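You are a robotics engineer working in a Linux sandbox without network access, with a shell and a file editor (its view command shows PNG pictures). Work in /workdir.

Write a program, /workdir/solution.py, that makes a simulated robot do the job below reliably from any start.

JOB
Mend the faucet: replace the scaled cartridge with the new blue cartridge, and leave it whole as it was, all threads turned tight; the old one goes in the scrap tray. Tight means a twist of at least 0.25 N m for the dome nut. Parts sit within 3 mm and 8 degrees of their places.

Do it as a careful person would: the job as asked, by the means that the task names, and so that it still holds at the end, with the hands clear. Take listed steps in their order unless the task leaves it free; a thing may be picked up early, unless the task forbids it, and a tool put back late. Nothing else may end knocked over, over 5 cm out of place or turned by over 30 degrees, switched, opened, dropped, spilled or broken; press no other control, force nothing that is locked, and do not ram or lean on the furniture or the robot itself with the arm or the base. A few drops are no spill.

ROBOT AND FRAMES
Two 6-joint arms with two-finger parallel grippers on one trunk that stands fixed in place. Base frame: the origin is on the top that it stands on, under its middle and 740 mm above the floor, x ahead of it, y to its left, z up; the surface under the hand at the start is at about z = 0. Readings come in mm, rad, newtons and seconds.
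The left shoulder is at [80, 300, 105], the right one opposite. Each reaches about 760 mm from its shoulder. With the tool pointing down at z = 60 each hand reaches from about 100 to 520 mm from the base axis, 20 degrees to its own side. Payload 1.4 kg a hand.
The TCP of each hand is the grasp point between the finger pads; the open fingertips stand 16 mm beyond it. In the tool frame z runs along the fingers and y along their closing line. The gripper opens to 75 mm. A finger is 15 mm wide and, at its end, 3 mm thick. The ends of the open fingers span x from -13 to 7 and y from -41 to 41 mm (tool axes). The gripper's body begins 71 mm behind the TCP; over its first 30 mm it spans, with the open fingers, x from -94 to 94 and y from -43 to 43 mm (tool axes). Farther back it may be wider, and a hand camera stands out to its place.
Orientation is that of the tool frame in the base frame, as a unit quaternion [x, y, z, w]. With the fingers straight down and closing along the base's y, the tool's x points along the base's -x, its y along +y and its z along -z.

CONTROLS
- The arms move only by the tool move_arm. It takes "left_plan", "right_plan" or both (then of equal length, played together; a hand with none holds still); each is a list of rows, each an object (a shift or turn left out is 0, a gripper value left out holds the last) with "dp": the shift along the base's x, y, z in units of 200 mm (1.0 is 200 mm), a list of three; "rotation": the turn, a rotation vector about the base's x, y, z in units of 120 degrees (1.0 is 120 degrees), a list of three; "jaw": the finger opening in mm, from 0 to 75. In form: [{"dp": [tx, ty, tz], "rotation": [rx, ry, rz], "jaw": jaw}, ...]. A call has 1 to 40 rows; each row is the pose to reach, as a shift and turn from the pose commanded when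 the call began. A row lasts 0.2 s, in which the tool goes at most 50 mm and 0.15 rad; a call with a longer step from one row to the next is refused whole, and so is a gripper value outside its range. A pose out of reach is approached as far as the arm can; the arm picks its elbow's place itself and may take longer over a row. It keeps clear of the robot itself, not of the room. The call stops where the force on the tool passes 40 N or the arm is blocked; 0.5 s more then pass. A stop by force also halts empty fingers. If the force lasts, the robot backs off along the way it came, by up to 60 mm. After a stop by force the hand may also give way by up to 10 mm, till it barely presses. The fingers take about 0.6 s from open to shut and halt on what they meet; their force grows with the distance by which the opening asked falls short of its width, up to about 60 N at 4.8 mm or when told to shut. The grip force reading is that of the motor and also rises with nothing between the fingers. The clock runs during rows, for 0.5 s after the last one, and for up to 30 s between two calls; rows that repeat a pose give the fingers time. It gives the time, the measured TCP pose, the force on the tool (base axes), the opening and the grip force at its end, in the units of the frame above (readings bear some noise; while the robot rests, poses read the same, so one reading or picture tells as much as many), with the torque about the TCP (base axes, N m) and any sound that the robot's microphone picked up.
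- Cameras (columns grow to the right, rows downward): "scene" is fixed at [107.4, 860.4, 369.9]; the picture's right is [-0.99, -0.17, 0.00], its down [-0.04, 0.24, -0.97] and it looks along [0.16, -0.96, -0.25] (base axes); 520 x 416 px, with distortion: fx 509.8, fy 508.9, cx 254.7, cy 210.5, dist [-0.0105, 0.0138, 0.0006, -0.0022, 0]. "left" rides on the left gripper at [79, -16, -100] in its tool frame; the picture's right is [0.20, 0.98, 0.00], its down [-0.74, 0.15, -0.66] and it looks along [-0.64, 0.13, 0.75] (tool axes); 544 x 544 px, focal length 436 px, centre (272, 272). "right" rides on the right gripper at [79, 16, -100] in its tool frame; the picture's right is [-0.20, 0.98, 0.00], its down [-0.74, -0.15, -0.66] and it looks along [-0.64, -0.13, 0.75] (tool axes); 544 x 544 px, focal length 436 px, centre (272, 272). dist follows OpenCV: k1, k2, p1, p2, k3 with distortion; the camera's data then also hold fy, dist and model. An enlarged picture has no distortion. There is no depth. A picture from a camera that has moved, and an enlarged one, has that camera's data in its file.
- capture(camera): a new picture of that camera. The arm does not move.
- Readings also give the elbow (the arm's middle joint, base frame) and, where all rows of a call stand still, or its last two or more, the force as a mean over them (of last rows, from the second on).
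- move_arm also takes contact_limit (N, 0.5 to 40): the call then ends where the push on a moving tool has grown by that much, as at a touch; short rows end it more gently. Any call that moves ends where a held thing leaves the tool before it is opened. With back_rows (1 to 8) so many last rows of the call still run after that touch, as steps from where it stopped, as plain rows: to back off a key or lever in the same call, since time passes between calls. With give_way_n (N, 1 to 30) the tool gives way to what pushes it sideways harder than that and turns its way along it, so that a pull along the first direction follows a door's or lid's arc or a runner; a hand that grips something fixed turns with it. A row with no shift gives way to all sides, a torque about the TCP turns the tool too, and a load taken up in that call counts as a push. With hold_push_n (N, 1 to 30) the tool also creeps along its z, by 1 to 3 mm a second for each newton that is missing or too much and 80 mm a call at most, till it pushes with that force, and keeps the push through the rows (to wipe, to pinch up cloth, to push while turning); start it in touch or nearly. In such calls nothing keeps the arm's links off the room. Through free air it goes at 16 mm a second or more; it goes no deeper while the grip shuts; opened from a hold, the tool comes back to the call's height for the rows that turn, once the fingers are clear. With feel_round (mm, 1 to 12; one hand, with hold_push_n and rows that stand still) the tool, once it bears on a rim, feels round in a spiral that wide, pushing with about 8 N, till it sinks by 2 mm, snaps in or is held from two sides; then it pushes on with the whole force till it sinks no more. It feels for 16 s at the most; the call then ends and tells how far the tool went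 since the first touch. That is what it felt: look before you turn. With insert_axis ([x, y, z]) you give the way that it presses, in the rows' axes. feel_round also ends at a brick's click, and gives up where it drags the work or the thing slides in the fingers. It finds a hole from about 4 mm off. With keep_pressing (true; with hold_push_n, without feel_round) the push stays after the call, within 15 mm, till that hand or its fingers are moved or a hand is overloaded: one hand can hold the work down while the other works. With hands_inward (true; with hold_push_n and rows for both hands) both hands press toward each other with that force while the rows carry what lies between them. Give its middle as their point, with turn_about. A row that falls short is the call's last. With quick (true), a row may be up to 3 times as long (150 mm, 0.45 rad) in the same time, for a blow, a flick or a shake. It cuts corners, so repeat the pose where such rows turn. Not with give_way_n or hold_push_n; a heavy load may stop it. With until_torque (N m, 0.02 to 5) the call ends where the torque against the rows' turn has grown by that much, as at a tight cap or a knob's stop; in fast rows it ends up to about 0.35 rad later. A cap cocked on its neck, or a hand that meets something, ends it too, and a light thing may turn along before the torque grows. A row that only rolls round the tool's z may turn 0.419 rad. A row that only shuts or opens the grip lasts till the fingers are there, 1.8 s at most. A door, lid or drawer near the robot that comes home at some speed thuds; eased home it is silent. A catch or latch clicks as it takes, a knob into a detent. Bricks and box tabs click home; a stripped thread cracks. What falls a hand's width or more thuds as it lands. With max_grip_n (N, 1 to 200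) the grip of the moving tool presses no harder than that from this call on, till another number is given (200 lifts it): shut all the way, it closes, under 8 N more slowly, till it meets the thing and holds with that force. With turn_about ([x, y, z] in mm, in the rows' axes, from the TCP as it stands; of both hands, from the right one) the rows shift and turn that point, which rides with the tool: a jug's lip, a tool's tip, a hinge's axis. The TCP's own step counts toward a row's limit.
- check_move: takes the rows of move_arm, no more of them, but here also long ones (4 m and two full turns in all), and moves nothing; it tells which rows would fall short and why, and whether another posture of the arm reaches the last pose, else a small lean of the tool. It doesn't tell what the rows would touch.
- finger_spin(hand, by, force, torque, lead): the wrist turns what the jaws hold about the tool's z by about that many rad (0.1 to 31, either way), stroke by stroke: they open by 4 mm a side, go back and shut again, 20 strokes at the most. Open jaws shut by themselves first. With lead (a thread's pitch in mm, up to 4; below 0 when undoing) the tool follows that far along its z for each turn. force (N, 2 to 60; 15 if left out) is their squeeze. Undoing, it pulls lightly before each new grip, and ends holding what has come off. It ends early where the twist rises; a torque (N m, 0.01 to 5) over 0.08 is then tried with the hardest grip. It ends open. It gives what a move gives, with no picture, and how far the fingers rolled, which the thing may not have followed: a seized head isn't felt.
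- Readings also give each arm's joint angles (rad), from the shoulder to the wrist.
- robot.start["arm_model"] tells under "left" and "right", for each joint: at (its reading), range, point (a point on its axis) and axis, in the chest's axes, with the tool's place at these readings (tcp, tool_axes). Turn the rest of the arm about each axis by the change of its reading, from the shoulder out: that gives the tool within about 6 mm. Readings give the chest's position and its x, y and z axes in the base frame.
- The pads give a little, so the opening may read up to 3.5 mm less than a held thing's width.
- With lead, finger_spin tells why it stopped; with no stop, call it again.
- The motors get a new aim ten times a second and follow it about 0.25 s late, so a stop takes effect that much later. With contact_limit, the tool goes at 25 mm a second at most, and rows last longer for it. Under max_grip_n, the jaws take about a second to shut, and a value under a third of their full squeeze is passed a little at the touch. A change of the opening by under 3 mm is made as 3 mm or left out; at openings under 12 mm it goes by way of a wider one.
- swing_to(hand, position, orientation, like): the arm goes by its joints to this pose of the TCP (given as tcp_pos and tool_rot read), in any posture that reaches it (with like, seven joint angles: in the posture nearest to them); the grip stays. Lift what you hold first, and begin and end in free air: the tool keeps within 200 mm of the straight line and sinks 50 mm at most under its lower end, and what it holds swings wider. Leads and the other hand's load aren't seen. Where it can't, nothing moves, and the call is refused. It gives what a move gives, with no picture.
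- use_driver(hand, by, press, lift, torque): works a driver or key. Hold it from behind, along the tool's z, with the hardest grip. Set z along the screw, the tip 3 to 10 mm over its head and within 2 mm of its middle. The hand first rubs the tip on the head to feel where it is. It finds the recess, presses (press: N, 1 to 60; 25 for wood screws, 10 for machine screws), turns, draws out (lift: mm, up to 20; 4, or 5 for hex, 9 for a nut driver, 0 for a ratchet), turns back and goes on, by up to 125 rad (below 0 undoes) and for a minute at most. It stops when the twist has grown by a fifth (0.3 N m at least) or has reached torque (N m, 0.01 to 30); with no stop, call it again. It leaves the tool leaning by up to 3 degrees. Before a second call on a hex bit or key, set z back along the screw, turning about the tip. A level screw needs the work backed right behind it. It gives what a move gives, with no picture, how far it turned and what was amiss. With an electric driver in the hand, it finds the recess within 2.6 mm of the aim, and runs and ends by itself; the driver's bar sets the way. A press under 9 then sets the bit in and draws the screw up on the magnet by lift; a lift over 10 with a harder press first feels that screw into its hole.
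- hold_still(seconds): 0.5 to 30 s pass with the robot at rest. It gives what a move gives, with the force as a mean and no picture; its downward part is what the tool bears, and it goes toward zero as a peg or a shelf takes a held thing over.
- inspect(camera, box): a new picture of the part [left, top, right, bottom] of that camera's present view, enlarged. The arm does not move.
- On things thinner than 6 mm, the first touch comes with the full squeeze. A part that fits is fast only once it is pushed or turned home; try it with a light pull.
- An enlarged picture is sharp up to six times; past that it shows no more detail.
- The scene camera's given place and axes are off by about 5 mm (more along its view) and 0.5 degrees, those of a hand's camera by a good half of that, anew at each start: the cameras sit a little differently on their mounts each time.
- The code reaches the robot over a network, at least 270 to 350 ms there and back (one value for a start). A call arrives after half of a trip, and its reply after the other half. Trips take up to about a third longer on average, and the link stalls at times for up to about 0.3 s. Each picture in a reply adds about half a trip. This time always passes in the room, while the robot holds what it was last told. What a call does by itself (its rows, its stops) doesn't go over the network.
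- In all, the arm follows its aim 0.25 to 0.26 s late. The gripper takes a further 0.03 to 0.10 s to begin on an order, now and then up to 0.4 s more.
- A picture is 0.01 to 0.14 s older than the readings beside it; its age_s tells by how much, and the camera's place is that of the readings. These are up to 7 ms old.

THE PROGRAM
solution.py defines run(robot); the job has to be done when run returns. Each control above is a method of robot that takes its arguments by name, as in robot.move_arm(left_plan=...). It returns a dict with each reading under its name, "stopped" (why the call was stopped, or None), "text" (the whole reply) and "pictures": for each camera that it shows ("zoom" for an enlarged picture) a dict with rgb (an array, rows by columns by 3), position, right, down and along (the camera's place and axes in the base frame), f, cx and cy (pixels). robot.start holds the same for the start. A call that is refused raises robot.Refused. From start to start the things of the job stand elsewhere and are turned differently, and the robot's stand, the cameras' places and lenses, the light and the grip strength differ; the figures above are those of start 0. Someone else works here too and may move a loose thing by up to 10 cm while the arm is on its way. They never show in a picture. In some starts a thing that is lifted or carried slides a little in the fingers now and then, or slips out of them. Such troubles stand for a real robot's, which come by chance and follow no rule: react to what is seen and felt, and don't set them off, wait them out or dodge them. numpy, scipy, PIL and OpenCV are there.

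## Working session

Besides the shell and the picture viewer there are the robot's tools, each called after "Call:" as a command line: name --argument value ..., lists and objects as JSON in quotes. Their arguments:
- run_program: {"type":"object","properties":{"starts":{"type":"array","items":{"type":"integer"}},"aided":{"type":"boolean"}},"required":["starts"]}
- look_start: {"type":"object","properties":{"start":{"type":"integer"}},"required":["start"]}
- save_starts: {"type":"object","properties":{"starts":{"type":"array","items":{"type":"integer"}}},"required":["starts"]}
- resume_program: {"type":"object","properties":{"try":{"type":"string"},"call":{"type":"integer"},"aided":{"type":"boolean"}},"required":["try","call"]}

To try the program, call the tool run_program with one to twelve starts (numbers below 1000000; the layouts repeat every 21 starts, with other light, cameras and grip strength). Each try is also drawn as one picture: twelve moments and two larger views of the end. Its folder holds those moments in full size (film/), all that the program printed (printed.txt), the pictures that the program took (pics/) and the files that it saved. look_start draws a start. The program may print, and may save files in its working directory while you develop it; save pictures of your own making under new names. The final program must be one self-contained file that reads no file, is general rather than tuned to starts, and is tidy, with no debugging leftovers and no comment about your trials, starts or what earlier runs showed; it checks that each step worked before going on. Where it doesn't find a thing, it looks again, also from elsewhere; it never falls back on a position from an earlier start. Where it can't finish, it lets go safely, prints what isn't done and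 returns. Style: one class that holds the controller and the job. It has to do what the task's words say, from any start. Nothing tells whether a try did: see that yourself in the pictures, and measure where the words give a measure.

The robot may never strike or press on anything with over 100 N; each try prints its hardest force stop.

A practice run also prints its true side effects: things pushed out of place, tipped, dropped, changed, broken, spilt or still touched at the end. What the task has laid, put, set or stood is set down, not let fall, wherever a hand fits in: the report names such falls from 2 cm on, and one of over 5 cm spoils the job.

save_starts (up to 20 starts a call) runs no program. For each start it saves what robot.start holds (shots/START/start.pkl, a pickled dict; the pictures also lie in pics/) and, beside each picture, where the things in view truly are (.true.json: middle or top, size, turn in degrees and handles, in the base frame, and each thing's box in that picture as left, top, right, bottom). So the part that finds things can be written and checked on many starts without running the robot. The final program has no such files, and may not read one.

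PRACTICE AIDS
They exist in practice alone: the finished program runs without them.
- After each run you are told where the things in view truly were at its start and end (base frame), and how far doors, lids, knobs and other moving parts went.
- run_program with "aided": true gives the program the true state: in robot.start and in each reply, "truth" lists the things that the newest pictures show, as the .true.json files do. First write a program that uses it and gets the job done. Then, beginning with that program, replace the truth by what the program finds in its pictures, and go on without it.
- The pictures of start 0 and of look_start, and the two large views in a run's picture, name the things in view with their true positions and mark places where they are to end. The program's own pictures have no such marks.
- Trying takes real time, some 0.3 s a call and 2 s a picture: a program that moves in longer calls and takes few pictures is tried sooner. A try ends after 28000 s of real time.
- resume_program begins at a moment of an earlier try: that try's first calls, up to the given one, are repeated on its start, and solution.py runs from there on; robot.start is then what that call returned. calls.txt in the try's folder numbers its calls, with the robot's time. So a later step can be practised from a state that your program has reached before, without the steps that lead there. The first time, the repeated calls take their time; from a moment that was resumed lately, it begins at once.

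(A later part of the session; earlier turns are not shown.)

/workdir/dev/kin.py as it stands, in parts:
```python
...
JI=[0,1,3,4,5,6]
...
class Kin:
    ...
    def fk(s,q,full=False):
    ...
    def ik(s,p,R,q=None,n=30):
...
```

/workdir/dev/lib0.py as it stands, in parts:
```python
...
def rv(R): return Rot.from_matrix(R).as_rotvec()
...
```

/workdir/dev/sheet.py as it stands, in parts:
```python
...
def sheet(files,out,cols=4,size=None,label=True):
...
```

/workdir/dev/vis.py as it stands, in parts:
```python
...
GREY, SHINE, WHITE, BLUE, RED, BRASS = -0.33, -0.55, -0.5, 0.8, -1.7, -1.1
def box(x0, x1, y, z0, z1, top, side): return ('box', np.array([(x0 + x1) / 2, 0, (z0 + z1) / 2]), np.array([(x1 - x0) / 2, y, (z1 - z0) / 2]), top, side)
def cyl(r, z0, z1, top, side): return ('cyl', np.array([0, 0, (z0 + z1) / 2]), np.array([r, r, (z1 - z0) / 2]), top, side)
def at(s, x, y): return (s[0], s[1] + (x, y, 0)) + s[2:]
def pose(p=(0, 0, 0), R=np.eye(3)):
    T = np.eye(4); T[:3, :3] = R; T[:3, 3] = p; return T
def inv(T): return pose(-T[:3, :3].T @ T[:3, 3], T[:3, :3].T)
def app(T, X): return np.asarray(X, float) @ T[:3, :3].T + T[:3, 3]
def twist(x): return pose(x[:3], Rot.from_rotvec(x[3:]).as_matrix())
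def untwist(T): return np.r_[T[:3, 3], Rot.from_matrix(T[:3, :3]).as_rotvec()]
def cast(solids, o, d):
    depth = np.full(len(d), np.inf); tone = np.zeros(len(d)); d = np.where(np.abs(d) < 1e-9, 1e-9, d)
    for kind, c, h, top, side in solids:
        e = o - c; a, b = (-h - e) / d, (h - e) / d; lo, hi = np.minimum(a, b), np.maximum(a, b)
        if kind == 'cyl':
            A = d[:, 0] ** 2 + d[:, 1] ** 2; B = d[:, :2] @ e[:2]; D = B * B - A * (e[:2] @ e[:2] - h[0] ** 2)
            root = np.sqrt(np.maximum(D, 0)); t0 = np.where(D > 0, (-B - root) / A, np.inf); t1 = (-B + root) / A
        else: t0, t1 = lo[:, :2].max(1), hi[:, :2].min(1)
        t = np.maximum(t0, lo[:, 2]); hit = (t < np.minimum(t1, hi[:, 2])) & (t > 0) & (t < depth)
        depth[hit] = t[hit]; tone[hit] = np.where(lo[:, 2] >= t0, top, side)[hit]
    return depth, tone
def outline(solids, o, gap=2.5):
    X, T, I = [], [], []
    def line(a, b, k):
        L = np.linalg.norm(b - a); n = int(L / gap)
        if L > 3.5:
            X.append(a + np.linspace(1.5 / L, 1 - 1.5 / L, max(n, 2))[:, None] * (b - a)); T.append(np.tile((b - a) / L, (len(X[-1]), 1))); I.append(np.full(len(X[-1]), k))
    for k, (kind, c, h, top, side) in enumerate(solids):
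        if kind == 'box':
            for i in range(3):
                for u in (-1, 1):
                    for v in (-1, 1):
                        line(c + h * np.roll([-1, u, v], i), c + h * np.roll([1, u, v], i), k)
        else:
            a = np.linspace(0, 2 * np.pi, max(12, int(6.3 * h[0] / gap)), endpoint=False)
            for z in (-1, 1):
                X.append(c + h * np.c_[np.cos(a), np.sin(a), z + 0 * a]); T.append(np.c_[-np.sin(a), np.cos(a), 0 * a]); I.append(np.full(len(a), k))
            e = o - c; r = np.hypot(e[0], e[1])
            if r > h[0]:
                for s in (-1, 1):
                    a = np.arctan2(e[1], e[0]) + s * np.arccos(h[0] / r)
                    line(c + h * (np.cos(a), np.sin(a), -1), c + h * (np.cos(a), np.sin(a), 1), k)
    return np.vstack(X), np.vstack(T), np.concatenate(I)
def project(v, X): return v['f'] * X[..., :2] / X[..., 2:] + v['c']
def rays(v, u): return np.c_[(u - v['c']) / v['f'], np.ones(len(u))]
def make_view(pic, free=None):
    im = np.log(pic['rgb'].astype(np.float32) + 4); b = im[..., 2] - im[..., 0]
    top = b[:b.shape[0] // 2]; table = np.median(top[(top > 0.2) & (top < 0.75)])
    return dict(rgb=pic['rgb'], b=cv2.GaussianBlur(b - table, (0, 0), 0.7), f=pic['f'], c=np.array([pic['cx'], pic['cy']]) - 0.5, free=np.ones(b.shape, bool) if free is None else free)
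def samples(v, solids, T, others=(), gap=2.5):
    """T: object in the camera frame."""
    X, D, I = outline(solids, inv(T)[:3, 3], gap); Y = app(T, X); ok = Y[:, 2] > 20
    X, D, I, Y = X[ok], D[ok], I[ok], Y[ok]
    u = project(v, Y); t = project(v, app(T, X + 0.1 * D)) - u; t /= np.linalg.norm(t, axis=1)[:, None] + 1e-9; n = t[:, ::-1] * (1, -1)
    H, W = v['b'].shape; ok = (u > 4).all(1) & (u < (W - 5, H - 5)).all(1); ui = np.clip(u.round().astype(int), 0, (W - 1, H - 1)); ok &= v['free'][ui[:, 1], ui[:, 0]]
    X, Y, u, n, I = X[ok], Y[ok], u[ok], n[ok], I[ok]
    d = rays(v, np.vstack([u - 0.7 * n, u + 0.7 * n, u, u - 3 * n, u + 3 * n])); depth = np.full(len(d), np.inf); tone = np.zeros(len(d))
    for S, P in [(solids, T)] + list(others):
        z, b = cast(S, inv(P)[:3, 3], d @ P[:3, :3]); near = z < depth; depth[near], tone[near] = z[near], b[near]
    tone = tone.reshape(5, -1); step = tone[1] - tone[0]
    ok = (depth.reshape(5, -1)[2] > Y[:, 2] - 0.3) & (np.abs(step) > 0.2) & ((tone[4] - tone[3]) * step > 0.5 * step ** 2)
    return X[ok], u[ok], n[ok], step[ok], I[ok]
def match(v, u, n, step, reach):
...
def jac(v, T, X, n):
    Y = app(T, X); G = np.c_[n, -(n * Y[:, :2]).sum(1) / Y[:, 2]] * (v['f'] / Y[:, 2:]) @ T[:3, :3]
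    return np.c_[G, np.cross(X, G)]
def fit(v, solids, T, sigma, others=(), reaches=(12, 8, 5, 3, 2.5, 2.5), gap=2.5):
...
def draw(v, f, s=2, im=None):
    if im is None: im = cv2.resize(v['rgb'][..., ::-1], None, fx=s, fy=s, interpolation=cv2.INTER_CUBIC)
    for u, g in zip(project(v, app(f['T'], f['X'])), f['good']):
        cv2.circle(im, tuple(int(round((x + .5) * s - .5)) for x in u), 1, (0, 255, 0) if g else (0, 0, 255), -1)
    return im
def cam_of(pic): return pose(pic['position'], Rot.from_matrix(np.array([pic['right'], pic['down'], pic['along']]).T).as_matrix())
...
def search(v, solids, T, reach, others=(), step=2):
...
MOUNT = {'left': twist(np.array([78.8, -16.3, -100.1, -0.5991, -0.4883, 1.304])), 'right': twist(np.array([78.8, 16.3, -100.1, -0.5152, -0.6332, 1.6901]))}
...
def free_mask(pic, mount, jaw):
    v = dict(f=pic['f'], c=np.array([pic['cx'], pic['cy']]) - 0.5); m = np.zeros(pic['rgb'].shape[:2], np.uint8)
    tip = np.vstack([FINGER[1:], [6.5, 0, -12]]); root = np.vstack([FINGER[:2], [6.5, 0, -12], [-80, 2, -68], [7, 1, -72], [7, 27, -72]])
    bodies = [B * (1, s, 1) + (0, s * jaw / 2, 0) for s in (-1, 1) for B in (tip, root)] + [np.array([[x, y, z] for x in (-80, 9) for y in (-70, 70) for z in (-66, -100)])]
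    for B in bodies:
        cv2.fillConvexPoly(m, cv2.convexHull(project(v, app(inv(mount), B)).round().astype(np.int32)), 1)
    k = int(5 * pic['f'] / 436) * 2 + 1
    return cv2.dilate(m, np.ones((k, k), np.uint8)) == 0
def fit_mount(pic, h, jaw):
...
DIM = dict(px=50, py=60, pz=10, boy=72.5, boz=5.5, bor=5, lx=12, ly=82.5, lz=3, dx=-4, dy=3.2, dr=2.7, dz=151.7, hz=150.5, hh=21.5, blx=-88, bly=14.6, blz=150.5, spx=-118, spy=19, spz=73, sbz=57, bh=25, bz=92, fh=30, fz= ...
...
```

View /workdir/pics/a.png

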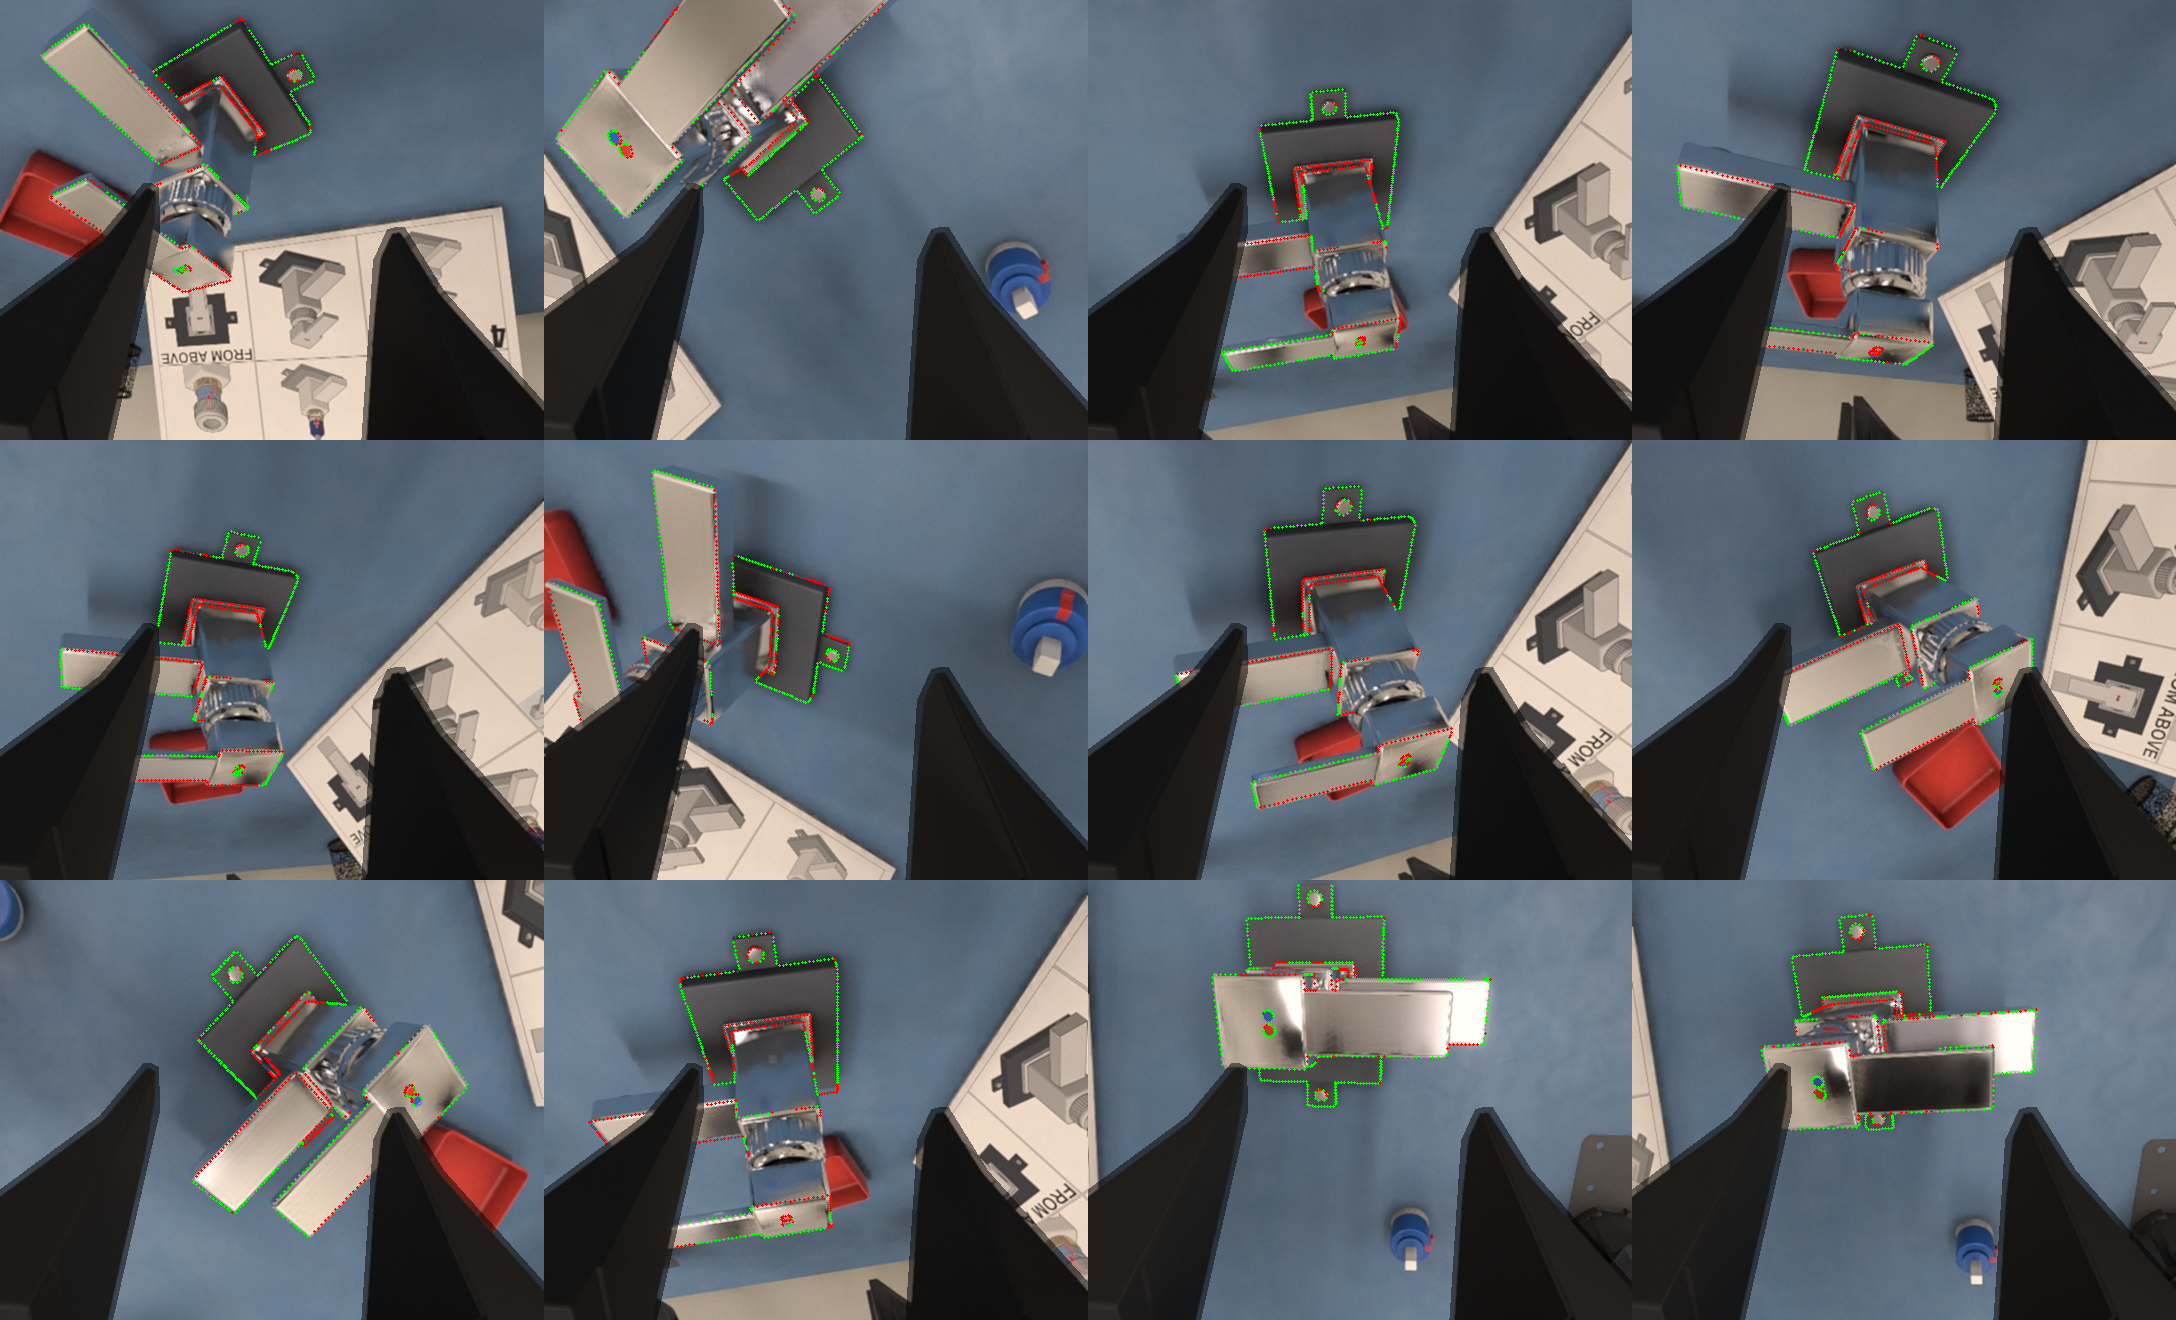

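```bash
cd /workdir; python3 - <<'E'
s=open('dev/vis.py').read()
s=s.replace("def box(x0, x1, y, z0, z1, top, side): return ('box', np.array([(x0 + x1) / 2, 0, (z0 + z1) / 2]), np.array([(x1 - x0) / 2, y, (z1 - z0) / 2]), top, side)","def box(x0, x1, y, z0, z1, top, side, fillet=0): return ('box', np.array([(x0 + x1) / 2, 0, (z0 + z1) / 2]), np.array([(x1 - x0) / 2, y, (z1 - z0) / 2]), top, side, fillet)")
s=s.replace("def cyl(r, z0, z1, top, side): return ('cyl', np.array([0, 0, (z0 + z1) / 2]), np.array([r, r, (z1 - z0) / 2]), top, side)","def cyl(r, z0, z1, top, side, fillet=0): return ('cyl', np.array([0, 0, (z0 + z1) / 2]), np.array([r, r, (z1 - z0) / 2]), top, side, fillet)")
s=s.replace("c, h, top, side in solids","c, h, top, side, _ in solids").replace("(kind, c, h, top, side) in","(kind, c, h, top, side, _) in")
s=s.replace("def project(v, X)","""def rounded(solids, X, I, o):
    X = X.copy()
    for k, (kind, c, h, top, side, fillet) in enumerate(solids):
        e = (X - c) / h; on = (I == k) & (e[:, 2] > 0.999)
        if fillet and on.any():
            m = e[on] * (1, 1, 0) if kind == 'cyl' else np.where(np.abs(e[on]) > 0.999, e[on], 0) * (1, 1, 0)
            d = o - X[on]; a = (np.arctan2((d * m).sum(1), d[:, 2]) + 1.8)[:, None] / 2
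            X[on] += fillet * ((np.sin(a) - 1) * m + (np.cos(a) - 1) * (0, 0, 1))
    return X
def project(v, X)""")
s=s.replace("    return X[ok], u[ok], n[ok], step[ok], I[ok]","    v['sharp'] = X[ok]; X = rounded(solids, X[ok], I[ok], inv(T)[:3, 3])\n    return X, project(v, app(T, X)), n[ok], step[ok], I[ok]")
s=s[:s.index('DIM = ')]+'''DIM = dict(px=50, py=60, pz=10, pz0=0, boy=72.5, boz=5.5, bor=5, lx=12, ly=82.5, lz=3, dx=-4, dy=3.2, dr=2.7, dz=151.7, hz=151, hh=22, blx=-88, bly=15, blz=151, spx=-119, spy=20, spz=74, bh=26, bz=93, fb=3, fs=3, fh=2, fl=2)
def body_solids(P=DIM):
    S = [box(-P['px'], P['px'], P['py'], P['pz0'], P['pz'], GREY, GREY), box(-P['lx'], P['lx'], P['ly'], P['pz0'], P['lz'], GREY, GREY), box(-P['bh'], P['bh'], P['bh'], 10, 45, GREY, GREY), box(-P['bh'], P['bh'], P['bh'], 45, P['bz'], SHINE, 0, P['fb']), box(P['spx'], -P['bh'], P['spy'], 57, P['spz'], SHINE, 0, P['fs'])]
    return S + [at(cyl(P['bor'], P['lz'], P['boz'], SHINE, GREY), 0, s * P['boy']) for s in (-1, 1)]
def lever_solids(P=DIM):
    return [box(-P['hh'], P['hh'], P['hh'], 125, P['hz'], SHINE, 0, P['fh']), box(P['blx'], -P['hh'], P['bly'], 144, P['blz'], SHINE, 0, P['fl']), at(cyl(P['dr'], P['dz'] - .3, P['dz'], RED, RED), P['dx'], P['dy']), at(cyl(P['dr'], P['dz'] - .3, P['dz'], BLUE, BLUE), P['dx'], -P['dy'])]
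'''
open('dev/vis.py','w').write(s)
E
cat > dev/refine.py <<'E'
from lib0 import *; from vis import *
def refine(items, make, P, prior, sigma=(15,15,15,.1,.1,.1), rounds=5, skip=()):
    """items: list of dict(v, T, others); refine dims P and the poses"""
    P=dict(P); keys=[k for k in P if k not in skip]; P0=dict(P)
    for rnd in range(rounds):
        S=make(P); A=np.diag([1/prior.get(k,2.)**2 for k in keys]); b=A@np.array([P0[k]-P[k] for k in keys]); share=[]
        for it in items:
            v=it['v']; f=it['f']=fit(v,S,it['T'],it.get('sigma',sigma),it.get('others',()),reaches=(5,3,3) if rnd<3 else (2.5,2.5)); it['T']=T=f['T']; I=f['I']; share.append(f['share'])
            xi=(v['sharp']-np.array([s[1] for s in S])[I])/np.array([s[2] for s in S])[I]
            def r(P):
                S=make(P); X=rounded(S,xi*np.array([s[2] for s in S])[I]+np.array([s[1] for s in S])[I],I,inv(T)[:3,3])
                return ((f['aim']-project(v,app(T,X)))*f['nrm']).sum(1)
            r0=r(P); D=np.array([(r0-r({**P,k:P[k]+.01}))/.01 for k in keys]).T; J=jac(v,T,f['X'],f['nrm'])
            w=f['ok']/(1+(r0/(1.5 if rnd<3 else .8))**2)**2
            Hi=np.linalg.inv(J.T@(w[:,None]*J)+np.diag(1/np.array(it.get('sigma',sigma))**2)); C=D.T@(w[:,None]*J)
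            A+=D.T@(w[:,None]*D)-C@Hi@C.T; b+=D.T@(w*r0)-C@Hi@(J.T@(w*r0))
        for k,d in zip(keys,np.linalg.solve(A,b)): P[k]+=d
        print(round(np.mean(share),3),{k:round(float(x),1) for k,x in P.items()})
    return P
E
cat > dev/t4.py <<'E'
import sys; sys.path.insert(0,'dev')
from lib0 import *; from kin import *; from vis import *; from sheet import sheet; from refine import *
L=pickle.load(open('runs/005_start0/log.pkl','rb')); h='left'
mount,sc=fit_mount(L[0][2]['pictures'][h],h,75)
F=pose([315,100,0]); o=[]; NUT=[cyl(25,95,121,0,0)]; items=[]
K=Kin(L[0][2],h)
for n,k,r in L:
    if n!='capture': prev=last if 'last' in dir() else r; last=r; continue
    pic=r['pictures'][h]; v=make_view(pic,free_mask(pic,mount,75)); tool=cam_of(pic)@inv(MOUNT[h]); T=inv(tool@mount)@F
    S=body_solids()+lever_solids()
    T1,sc=search(v,S,T,60,[(NUT,T)])
    f=fit(v,S,T1,[15,15,15,.1,.1,.1],[(NUT,T1)])
    items.append(dict(v=v,T=f['T'],others=[(NUT,f['T'])],tool=tool,q=K.ik(tool[:3,3],tool[:3,:3],np.array(last[h+'_joint angles'])[JI])[0],qc=last['qc']))
P=refine(items,lambda P:body_solids(P)+lever_solids(P),DIM,dict(px=.05,py=.05,dz=.1,pz0=.3),rounds=7)
out=[]
for it in items:
    f=it['f'];v=it['v'];true=F@inv(f['T'])@inv(mount);tool=it['tool']
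    qt=K.ik(true[:3,3],true[:3,:3],it['q'])[0]
    print(round(f['share'],2),it['q'],(qt-it['q'])*1000,np.sign(it['qc']-it['q']))
    out.append((it['q'],it['qc'],true,f['H'],f['T']))
    im=draw(v,f,2); o.append(im[:800,100:900])
pickle.dump((out,mount),open('dev/cal0.pkl','wb'))
sheet([o[i] for i in (0,1,3,8,11,15)],'pics/a.png',3,660)
E
python3 dev/t4.py
```

```text
0.683 {'px': 50.0, 'py': 60.0, 'pz': 9.8, 'pz0': 0.4, 'boy': 72.6, 'boz': 5.5, 'bor': 5.3, 'lx': 12.0, 'ly': 82.4, 'lz': 1.8, 'dx': -4.2, 'dy': 3.1, 'dr': 2.4, 'dz': 151.6, 'hz': 150.8, 'hh': 22.3, 'blx': -88.8, 'bly': 15.3, 'blz': 151.1, 'spx': -119.0, 'spy': 20.3, 'spz': 73.0, 'bh': 26.0, 'bz': 92.6, 'fb': 2.9, 'fs': 2.8, 'fh': 2.6, 'fl': 2.2}
0.747 {'px': 50.0, 'py': 60.0, 'pz': 9.6, 'pz0': 0.6, 'boy': 72.5, 'boz': 4.9, 'bor': 5.5, 'lx': 12.1, 'ly': 82.4, 'lz': 1.3, 'dx': -4.2, 'dy': 3.1, 'dr': 2.3, 'dz': 151.5, 'hz': 150.9, 'hh': 22.5, 'blx': -89.1, 'bly': 15.4, 'blz': 151.1, 'spx': -119.0, 'spy': 20.3, 'spz': 72.8, 'bh': 26.0, 'bz': 92.5, 'fb': 2.8, 'fs': 2.9, 'fh': 3.1, 'fl': 2.3}
0.76 {'px': 50.0, 'py': 60.0, 'pz': 9.4, 'pz0': 0.7, 'boy': 72.5, 'boz': 4.7, 'bor': 5.6, 'lx': 12.1, 'ly': 82.4, 'lz': 1.0, 'dx': -4.2, 'dy': 3.1, 'dr': 2.3, 'dz': 151.5, 'hz': 150.9, 'hh': 22.6, 'blx': -89.1, 'bly': 15.4, 'blz': 151.1, 'spx': -119.0, 'spy': 20.3, 'spz': 72.8, 'bh': 25.9, 'bz': 92.3, 'fb': 2.7, 'fs': 2.9, 'fh': 3.4, 'fl': 2.3}
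0.763 {'px': 50.1, 'py': 60.0, 'pz': 9.4, 'pz0': 0.7, 'boy': 72.5, 'boz': 4.6, 'bor': 5.6, 'lx': 12.1, 'ly': 82.4, 'lz': 0.9, 'dx': -4.2, 'dy': 3.1, 'dr': 2.3, 'dz': 151.5, 'hz': 151.1, 'hh': 22.7, 'blx': -89.1, 'bly': 15.4, 'blz': 151.2, 'spx': -119.0, 'spy': 20.4, 'spz': 73.0, 'bh': 25.9, 'bz': 92.4, 'fb': 2.9, 'fs': 3.1, 'fh': 3.6, 'fl': 2.4}
0.766 {'px': 50.1, 'py': 60.0, 'pz': 9.4, 'pz0': 0.8, 'boy': 72.4, 'boz': 4.6, 'bor': 5.6, 'lx': 12.1, 'ly': 82.4, 'lz': 0.9, 'dx': -4.1, 'dy': 3.1, 'dr': 2.3, 'dz': 151.5, 'hz': 151.2, 'hh': 22.7, 'blx': -89.1, 'bly': 15.4, 'blz': 151.2, 'spx': -119.0, 'spy': 20.4, 'spz': 73.1, 'bh': 25.9, 'bz': 92.4, 'fb': 3.0, 'fs': 3.2, 'fh': 3.7, 'fl': 2.4}
0.764 {'px': 50.1, 'py': 60.0, 'pz': 9.4, 'pz0': 0.8, 'boy': 72.4, 'boz': 4.6, 'bor': 5.6, 'lx': 12.1, 'ly': 82.4, 'lz': 0.9, 'dx': -4.1, 'dy': 3.1, 'dr': 2.3, 'dz': 151.5, 'hz': 151.3, 'hh': 22.7, 'blx': -89.1, 'bly': 15.4, 'blz': 151.2, 'spx': -119.1, 'spy': 20.4, 'spz': 73.1, 'bh': 25.9, 'bz': 92.4, 'fb': 3.0, 'fs': 3.3, 'fh': 3.8, 'fl': 2.5}
0.764 {'px': 50.1, 'py': 60.0, 'pz': 9.4, 'pz0': 0.8, 'boy': 72.4, 'boz': 4.6, 'bor': 5.6, 'lx': 12.1, 'ly': 82.4, 'lz': 0.9, 'dx': -4.1, 'dy': 3.1, 'dr': 2.3, 'dz': 151.5, 'hz': 151.3, 'hh': 22.7, 'blx': -89.1, 'bly': 15.4, 'blz': 151.3, 'spx': -119.1, 'spy': 20.4, 'spz': 73.1, 'bh': 25.9, 'bz': 92.3, 'fb': 3.0, 'fs': 3.3, 'fh': 3.9, 'fl': 2.5}
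0.7 [ 0.44 -0.42  1.75  1.4   1.47 -0.3 ] [-36.52  35.52  -2.19  44.3   -7.79 -17.92] [ 1. -1.  1.  1. -1. -1.]
0.75 [ 0.17 -0.23  1.82  1.38  1.21  0.81] [ -8.37  47.74 -26.32  51.86  -0.97   0.11] [-1.  1.  1. -1. -1.  1.]
0.84 [ 0.19 -0.33  1.81  1.35  1.33 -1.59] [-15.23  46.38 -16.49  47.51  -2.02   2.48] [ 1. -1. -1. -1.  1. -1.]
0.77 [ 0.32 -0.32  1.94  1.19  1.26 -1.07] [-33.98  48.18 -16.27  49.05  -9.56 -19.26] [ 1.  1.  1. -1. -1.  1.]
0.75 [ 0.38 -0.36  1.74  1.41  1.52 -1.11] [-28.42  35.46  -5.2   43.77  -7.88  -7.43] [ 1. -1. -1.  1.  1. -1.]
0.75 [ 0.03 -0.36  1.98  1.42  1.13 -0.05] [ -9.36  46.48 -16.6   41.42  -4.66   2.27] [-1.  1.  1. -1. -1.  1.]
0.77 [ 0.65 -0.5   1.98  1.2   1.61 -1.1 ] [-53.74  36.65   1.84  37.21 -21.09 -33.72] [ 1. -1.  1. -1.  1. -1.]
0.77 [ 1.19 -0.39  1.83  1.43  2.02 -0.82] [-66.43  11.34  18.93  25.68 -12.17 -59.18] [ 1.  1. -1.  1.  1.  1.]
0.8 [ 1.16 -0.39  1.93  1.34  2.02 -1.35] [-59.42  16.25  16.05  26.73  -8.22 -51.1 ] [-1. -1.  1. -1. -1. -1.]
0.81 [ 0.25 -0.2   1.77  1.29  1.29 -1.57] [-14.81  53.06 -31.58  60.21  -1.25  -5.34] [-1.  1. -1. -1. -1. -1.]
0.76 [ 0.42 -0.27  1.68  1.44  1.3   1.79] [-24.35  43.06 -13.73  50.86  -0.72  -9.59] [ 1. -1. -1.  1.  1.  1.]
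0.76 [ 0.59 -0.2   1.62  1.41  1.39  1.86] [-30.49  41.61 -17.84  58.35  -2.05 -16.97] [ 1.  1. -1. -1.  1.  1.]
0.87 [ 0.4  -0.35  1.71  1.36  1.32  1.13] [-21.73  43.01 -11.65  50.49  -5.1  -12.94] [-1. -1.  1. -1. -1. -1.]
0.73 [ 0.44 -0.42  1.73  1.36  1.21  0.7 ] [-33.96  39.63  -3.9   51.05  -7.4  -19.08] [ 1. -1.  1. -1. -1. -1.]
0.65 [ 0.59 -0.56  1.98  1.36  1.61 -0.25] [-56.44  33.12   6.45  33.08 -18.15 -36.4 ] [ 1. -1.  1. -1.  1. -1.]
0.57 [ 0.07 -0.17  2.    1.3   0.92 -1.18] [ -3.26  54.75 -31.92  48.15   0.49   7.3 ] [ 1.  1. -1. -1. -1. -1.]
0.8 [ 0.04 -0.33  1.83  1.39  1.2  -1.67] [ -2.84  45.89 -15.45  42.75  -3.19  11.55] [-1. -1. -1.  1.  1. -1.]
0.78 [ 0.51 -0.57  2.18  1.01  1.47 -1.31] [-58.23  45.09   2.81  31.18 -31.23 -38.02] [ 1. -1.  1. -1.  1.  1.]
0.83 [ 0.79 -0.44  1.9   1.3   1.68 -1.85] [-52.91  33.13   2.57  39.01 -14.51 -36.19] [ 1.  1. -1.  1.  1. -1.]
0.82 [ 1.29 -0.57  2.12  1.27  2.13 -1.14] [-88.04   4.68  26.78   4.47 -20.67 -86.29] [ 1.  1.  1. -1.  1.  1.]
```

View /workdir/pics/a.png

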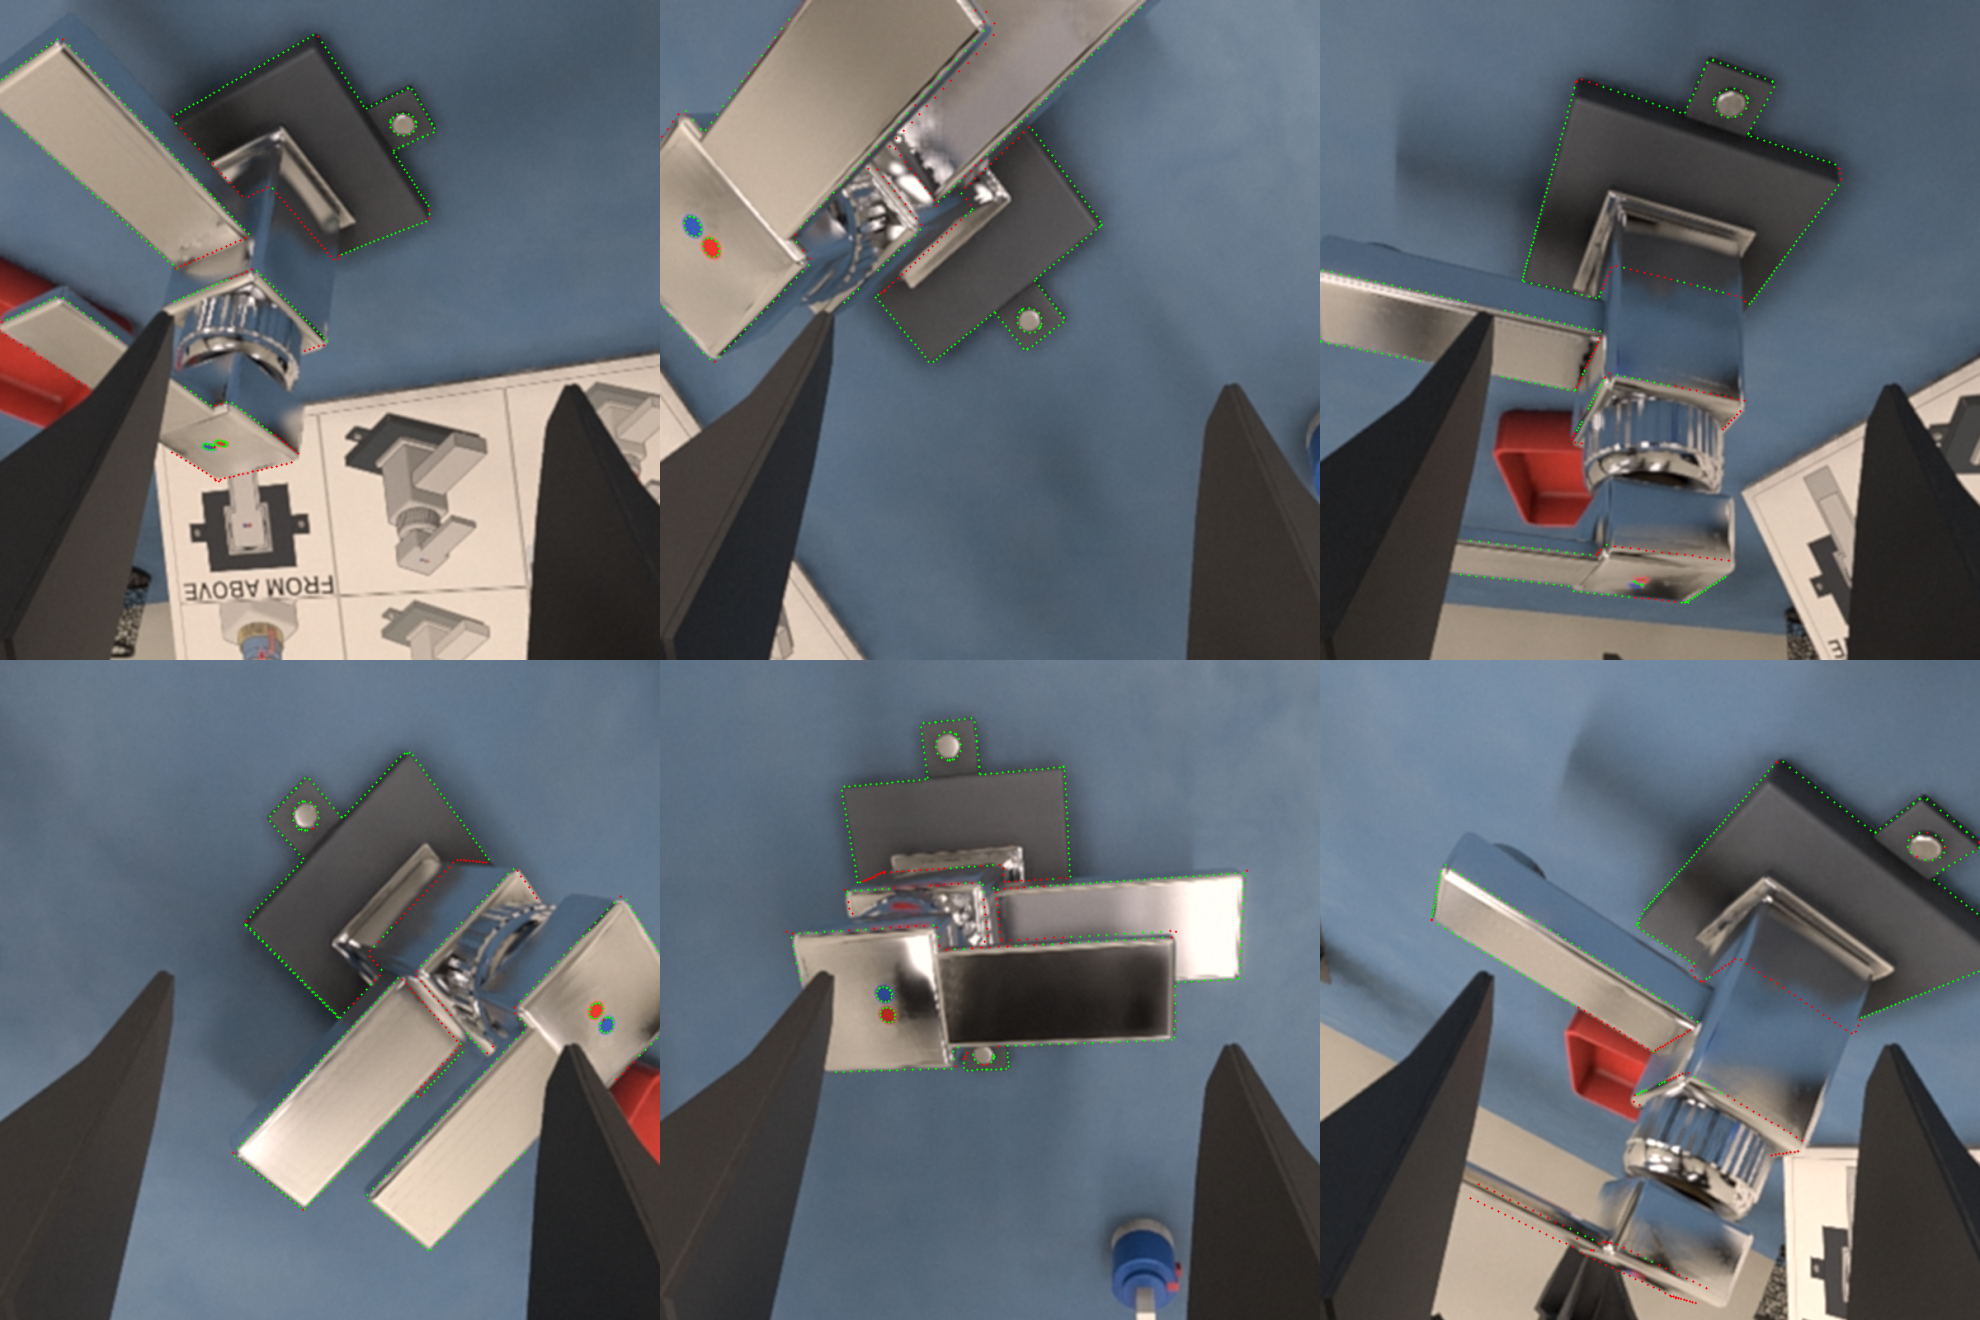

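```bash
cd /workdir; cat > dev/t5.py <<'E'
import sys; sys.path.insert(0,'dev')
from lib0 import *; from kin import *; from vis import *
from scipy.optimize import least_squares
out,mount=pickle.load(open('dev/cal0.pkl','rb')); L=pickle.load(open('runs/005_start0/log.pkl','rb')); K=Kin(L[0][2],'left')
F=pose([315,100,0])
def grav(q):
    p,R,J,P=K.fk(q,True); A=J[3:].T
    ms=[(1.2,(P[1]+P[2])/2,2),(1.0,(P[2]+P[3])/2,3),(0.45,(P[3]+P[4])/2,4),(.4,P[5],5),(.7,p+R@(-35,0,-95),6)]
    return np.array([sum(np.cross(c-P[j],(0,0,-m*9.81))@A[j]/1000 for m,c,l in ms if j<l) for j in range(6)])
G=[grav(o[0]) for o in out]
print(np.mean(G,0),np.std(G,0))
def run(name,sig):
    sig=np.concatenate([np.broadcast_to(sig.get(k,1e-6),6) for k in ('off','base','mount','grav','back','gain')])
    def pred(x,i):
        q,qc=out[i][:2]; x=x*sig
        qq=q+x[:6]+x[18:24]*G[i]+x[24:30]*np.sign(qc-q)+x[30:36]*(q-K.q0)
        B=pose([60,300,0])@twist(x[6:12])@pose([-60,-300,0])
        return B@pose(*K.fk(qq))@twist(x[12:18])
    def res(x):
        r=[]
        for i,(q,qc,true,H,T) in enumerate(out):
            e=untwist(inv(T)@inv(pred(x,i)@mount)@F); C=np.linalg.inv(H)+np.diag([.2,.2,.2,.001,.001,.001])**2
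            r.append(np.linalg.cholesky(np.linalg.inv(C)).T@e)
        return np.r_[np.concatenate(r),x]
    s=least_squares(res,np.zeros(36)); E=np.array([np.r_[out[i][2][:3,3]-pred(s.x,i)[:3,3],np.degrees(rv(out[i][2][:3,:3]@pred(s.x,i)[:3,:3].T))] for i in range(len(out))])
    print(name,round(s.cost,1),E.std(0)); x=(s.x*sig).reshape(6,6)
    for k,y in zip(('off','base','mount','grav','back','gain'),x):
        if np.abs(y).max()>1e-4: print('    ',k,y*([1,1,1,1000,1000,1000] if k in('base','mount') else 1000))
    return E
b=[10,10,10,.02,.02,.02]; m=[1,1,1,.005,.005,.005]
run('off',dict(off=.05,mount=m))
run('off+base',dict(off=.05,base=b,mount=m))
run('off+grav',dict(off=.05,grav=.02,mount=m))
run('off+gain',dict(off=.05,gain=.03,mount=m))
run('off+base+grav',dict(off=.05,base=b,grav=.02,mount=m))
run('off+base+back',dict(off=.05,base=b,back=.01,mount=m))
run('off+base+grav+back',dict(off=.05,base=b,grav=.02,back=.01,mount=m))
print(run('all',dict(off=.05,base=b,grav=.02,back=.01,gain=.03,mount=m)))
E
python3 dev/t5.py
```

```text
[0.   2.41 5.33 0.54 0.05 0.  ] [0.   0.83 0.17 0.18 0.2  0.02]
off 1213.8 [1.07 1.79 1.72 0.32 0.34 0.26]
     off [-42.66  39.25 -48.59  89.18 -10.83 -22.86]
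     mount [-0.32 -0.55 11.18 -4.62 -1.41  0.83]
off+base 203.0 [0.52 0.76 0.39 0.19 0.09 0.21]
     off [ -9.02  -0.46  11.82  69.39 -10.44   5.15]
     base [16.36  0.16 -4.39  7.88 -7.95  1.44]
     mount [ 0.2   0.07 -2.56  0.17 -1.2  -0.12]
off+grav 1045.5 [1.04 1.98 1.37 0.45 0.31 0.26]
     off [-39.94  48.52 -36.64  76.3   -8.69 -20.35]
     mount [-0.03 -0.41  7.99 -4.68 -5.19  0.66]
     grav [  0.    -3.79   0.36  -0.57 -19.68  29.6 ]
off+gain 847.9 [1.2  1.76 1.29 0.45 0.33 0.37]
     off [-28.98  16.85 -20.12  60.02  -9.04 -18.86]
     mount [ 0.11 -0.41  3.62 -6.28 -3.77  0.63]
     gain [-17.56 -32.41  -2.34   2.18  10.28  -0.37]
off+base+grav 178.3 [0.49 0.73 0.39 0.18 0.09 0.19]
     off [ -8.02   6.65  10.69  67.72 -10.98   6.03]
     base [ 17.85  -0.37  -1.8    0.49 -18.61   1.29]
     mount [ 0.44  0.01  0.67 -0.1   0.71 -0.08]
     grav [ 0.    0.64  0.41  6.28 25.48 35.27]
off+base+back 108.8 [0.41 0.67 0.47 0.18 0.07 0.14]
     off [ -5.12   6.05   2.79  72.02 -10.97   9.18]
     base [15.71  2.33 -3.94  8.93 -9.94  0.82]
     mount [ 0.03 -0.14 -0.52  0.62 -0.88  0.06]
     back [-3.04 -1.18 -0.24 -0.28 -1.43 -1.16]
off+base+grav+back 90.5 [0.42 0.61 0.46 0.18 0.07 0.13]
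     off [ -5.    10.46   1.1   68.66 -11.85   9.1 ]
     base [ 17.4    1.36  -1.21   1.78 -20.13   0.81]
     mount [ 0.31 -0.07  2.17  0.31  1.21 -0.02]
     grav [-0.    0.75  1.22  6.17 25.58 11.8 ]
     back [-2.84 -1.27 -0.55 -0.27 -1.22 -0.95]
all 83.8 [0.44 0.63 0.4  0.17 0.08 0.13]
     off [ -4.08  -8.88  14.99  57.8  -11.42  10.2 ]
     base [ 17.38   1.6    1.19   1.43 -20.86   0.66]
     mount [ 0.21 -0.15  2.35  0.8   0.51  0.06]
     grav [ 0.    2.8   0.7  10.27 10.15  8.65]
     back [-2.86 -1.06 -0.19 -0.37 -1.29 -0.85]
     gain [ -0.15 -16.35  -1.02   9.63  -9.44  -0.15]
[[-0.6   0.98  0.11  0.01 -0.13  0.13]
 [ 0.11 -0.46  0.49  0.    0.04 -0.09]
 [-0.28 -0.08  0.4   0.21 -0.05  0.06]
 [ 0.51  1.12 -0.55 -0.26  0.04 -0.05]
 [-1.15  0.16  0.35 -0.04 -0.2   0.23]
 [ 0.05  0.59  0.11 -0.13  0.03  0.09]
 [-0.12  0.48 -0.02 -0.26 -0.03  0.08]
 [-0.18  0.07  0.    0.06 -0.02 -0.07]
 [-0.63  0.1   0.03 -0.03 -0.02  0.18]
 [ 0.69  0.17  0.48  0.13  0.16 -0.09]
 [ 0.04 -0.25 -0.24  0.09 -0.05  0.04]
 [ 0.18 -0.3   0.27  0.06  0.02 -0.02]
 [-0.17 -0.01  0.18 -0.02 -0.   -0.08]
 [-0.19  0.66 -0.32 -0.09  0.   -0.01]
 [-0.49  0.39 -0.21 -0.24 -0.07  0.11]
 [ 0.78 -1.78 -0.7  -0.1   0.09 -0.39]
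 [-0.3  -0.16  0.1   0.09 -0.01  0.12]
 [ 0.02  0.98 -1.12 -0.58  0.02 -0.04]
 [-0.12 -0.35 -0.16 -0.04  0.06 -0.01]
 [-0.07 -0.17 -0.28  0.03 -0.11  0.02]]
```

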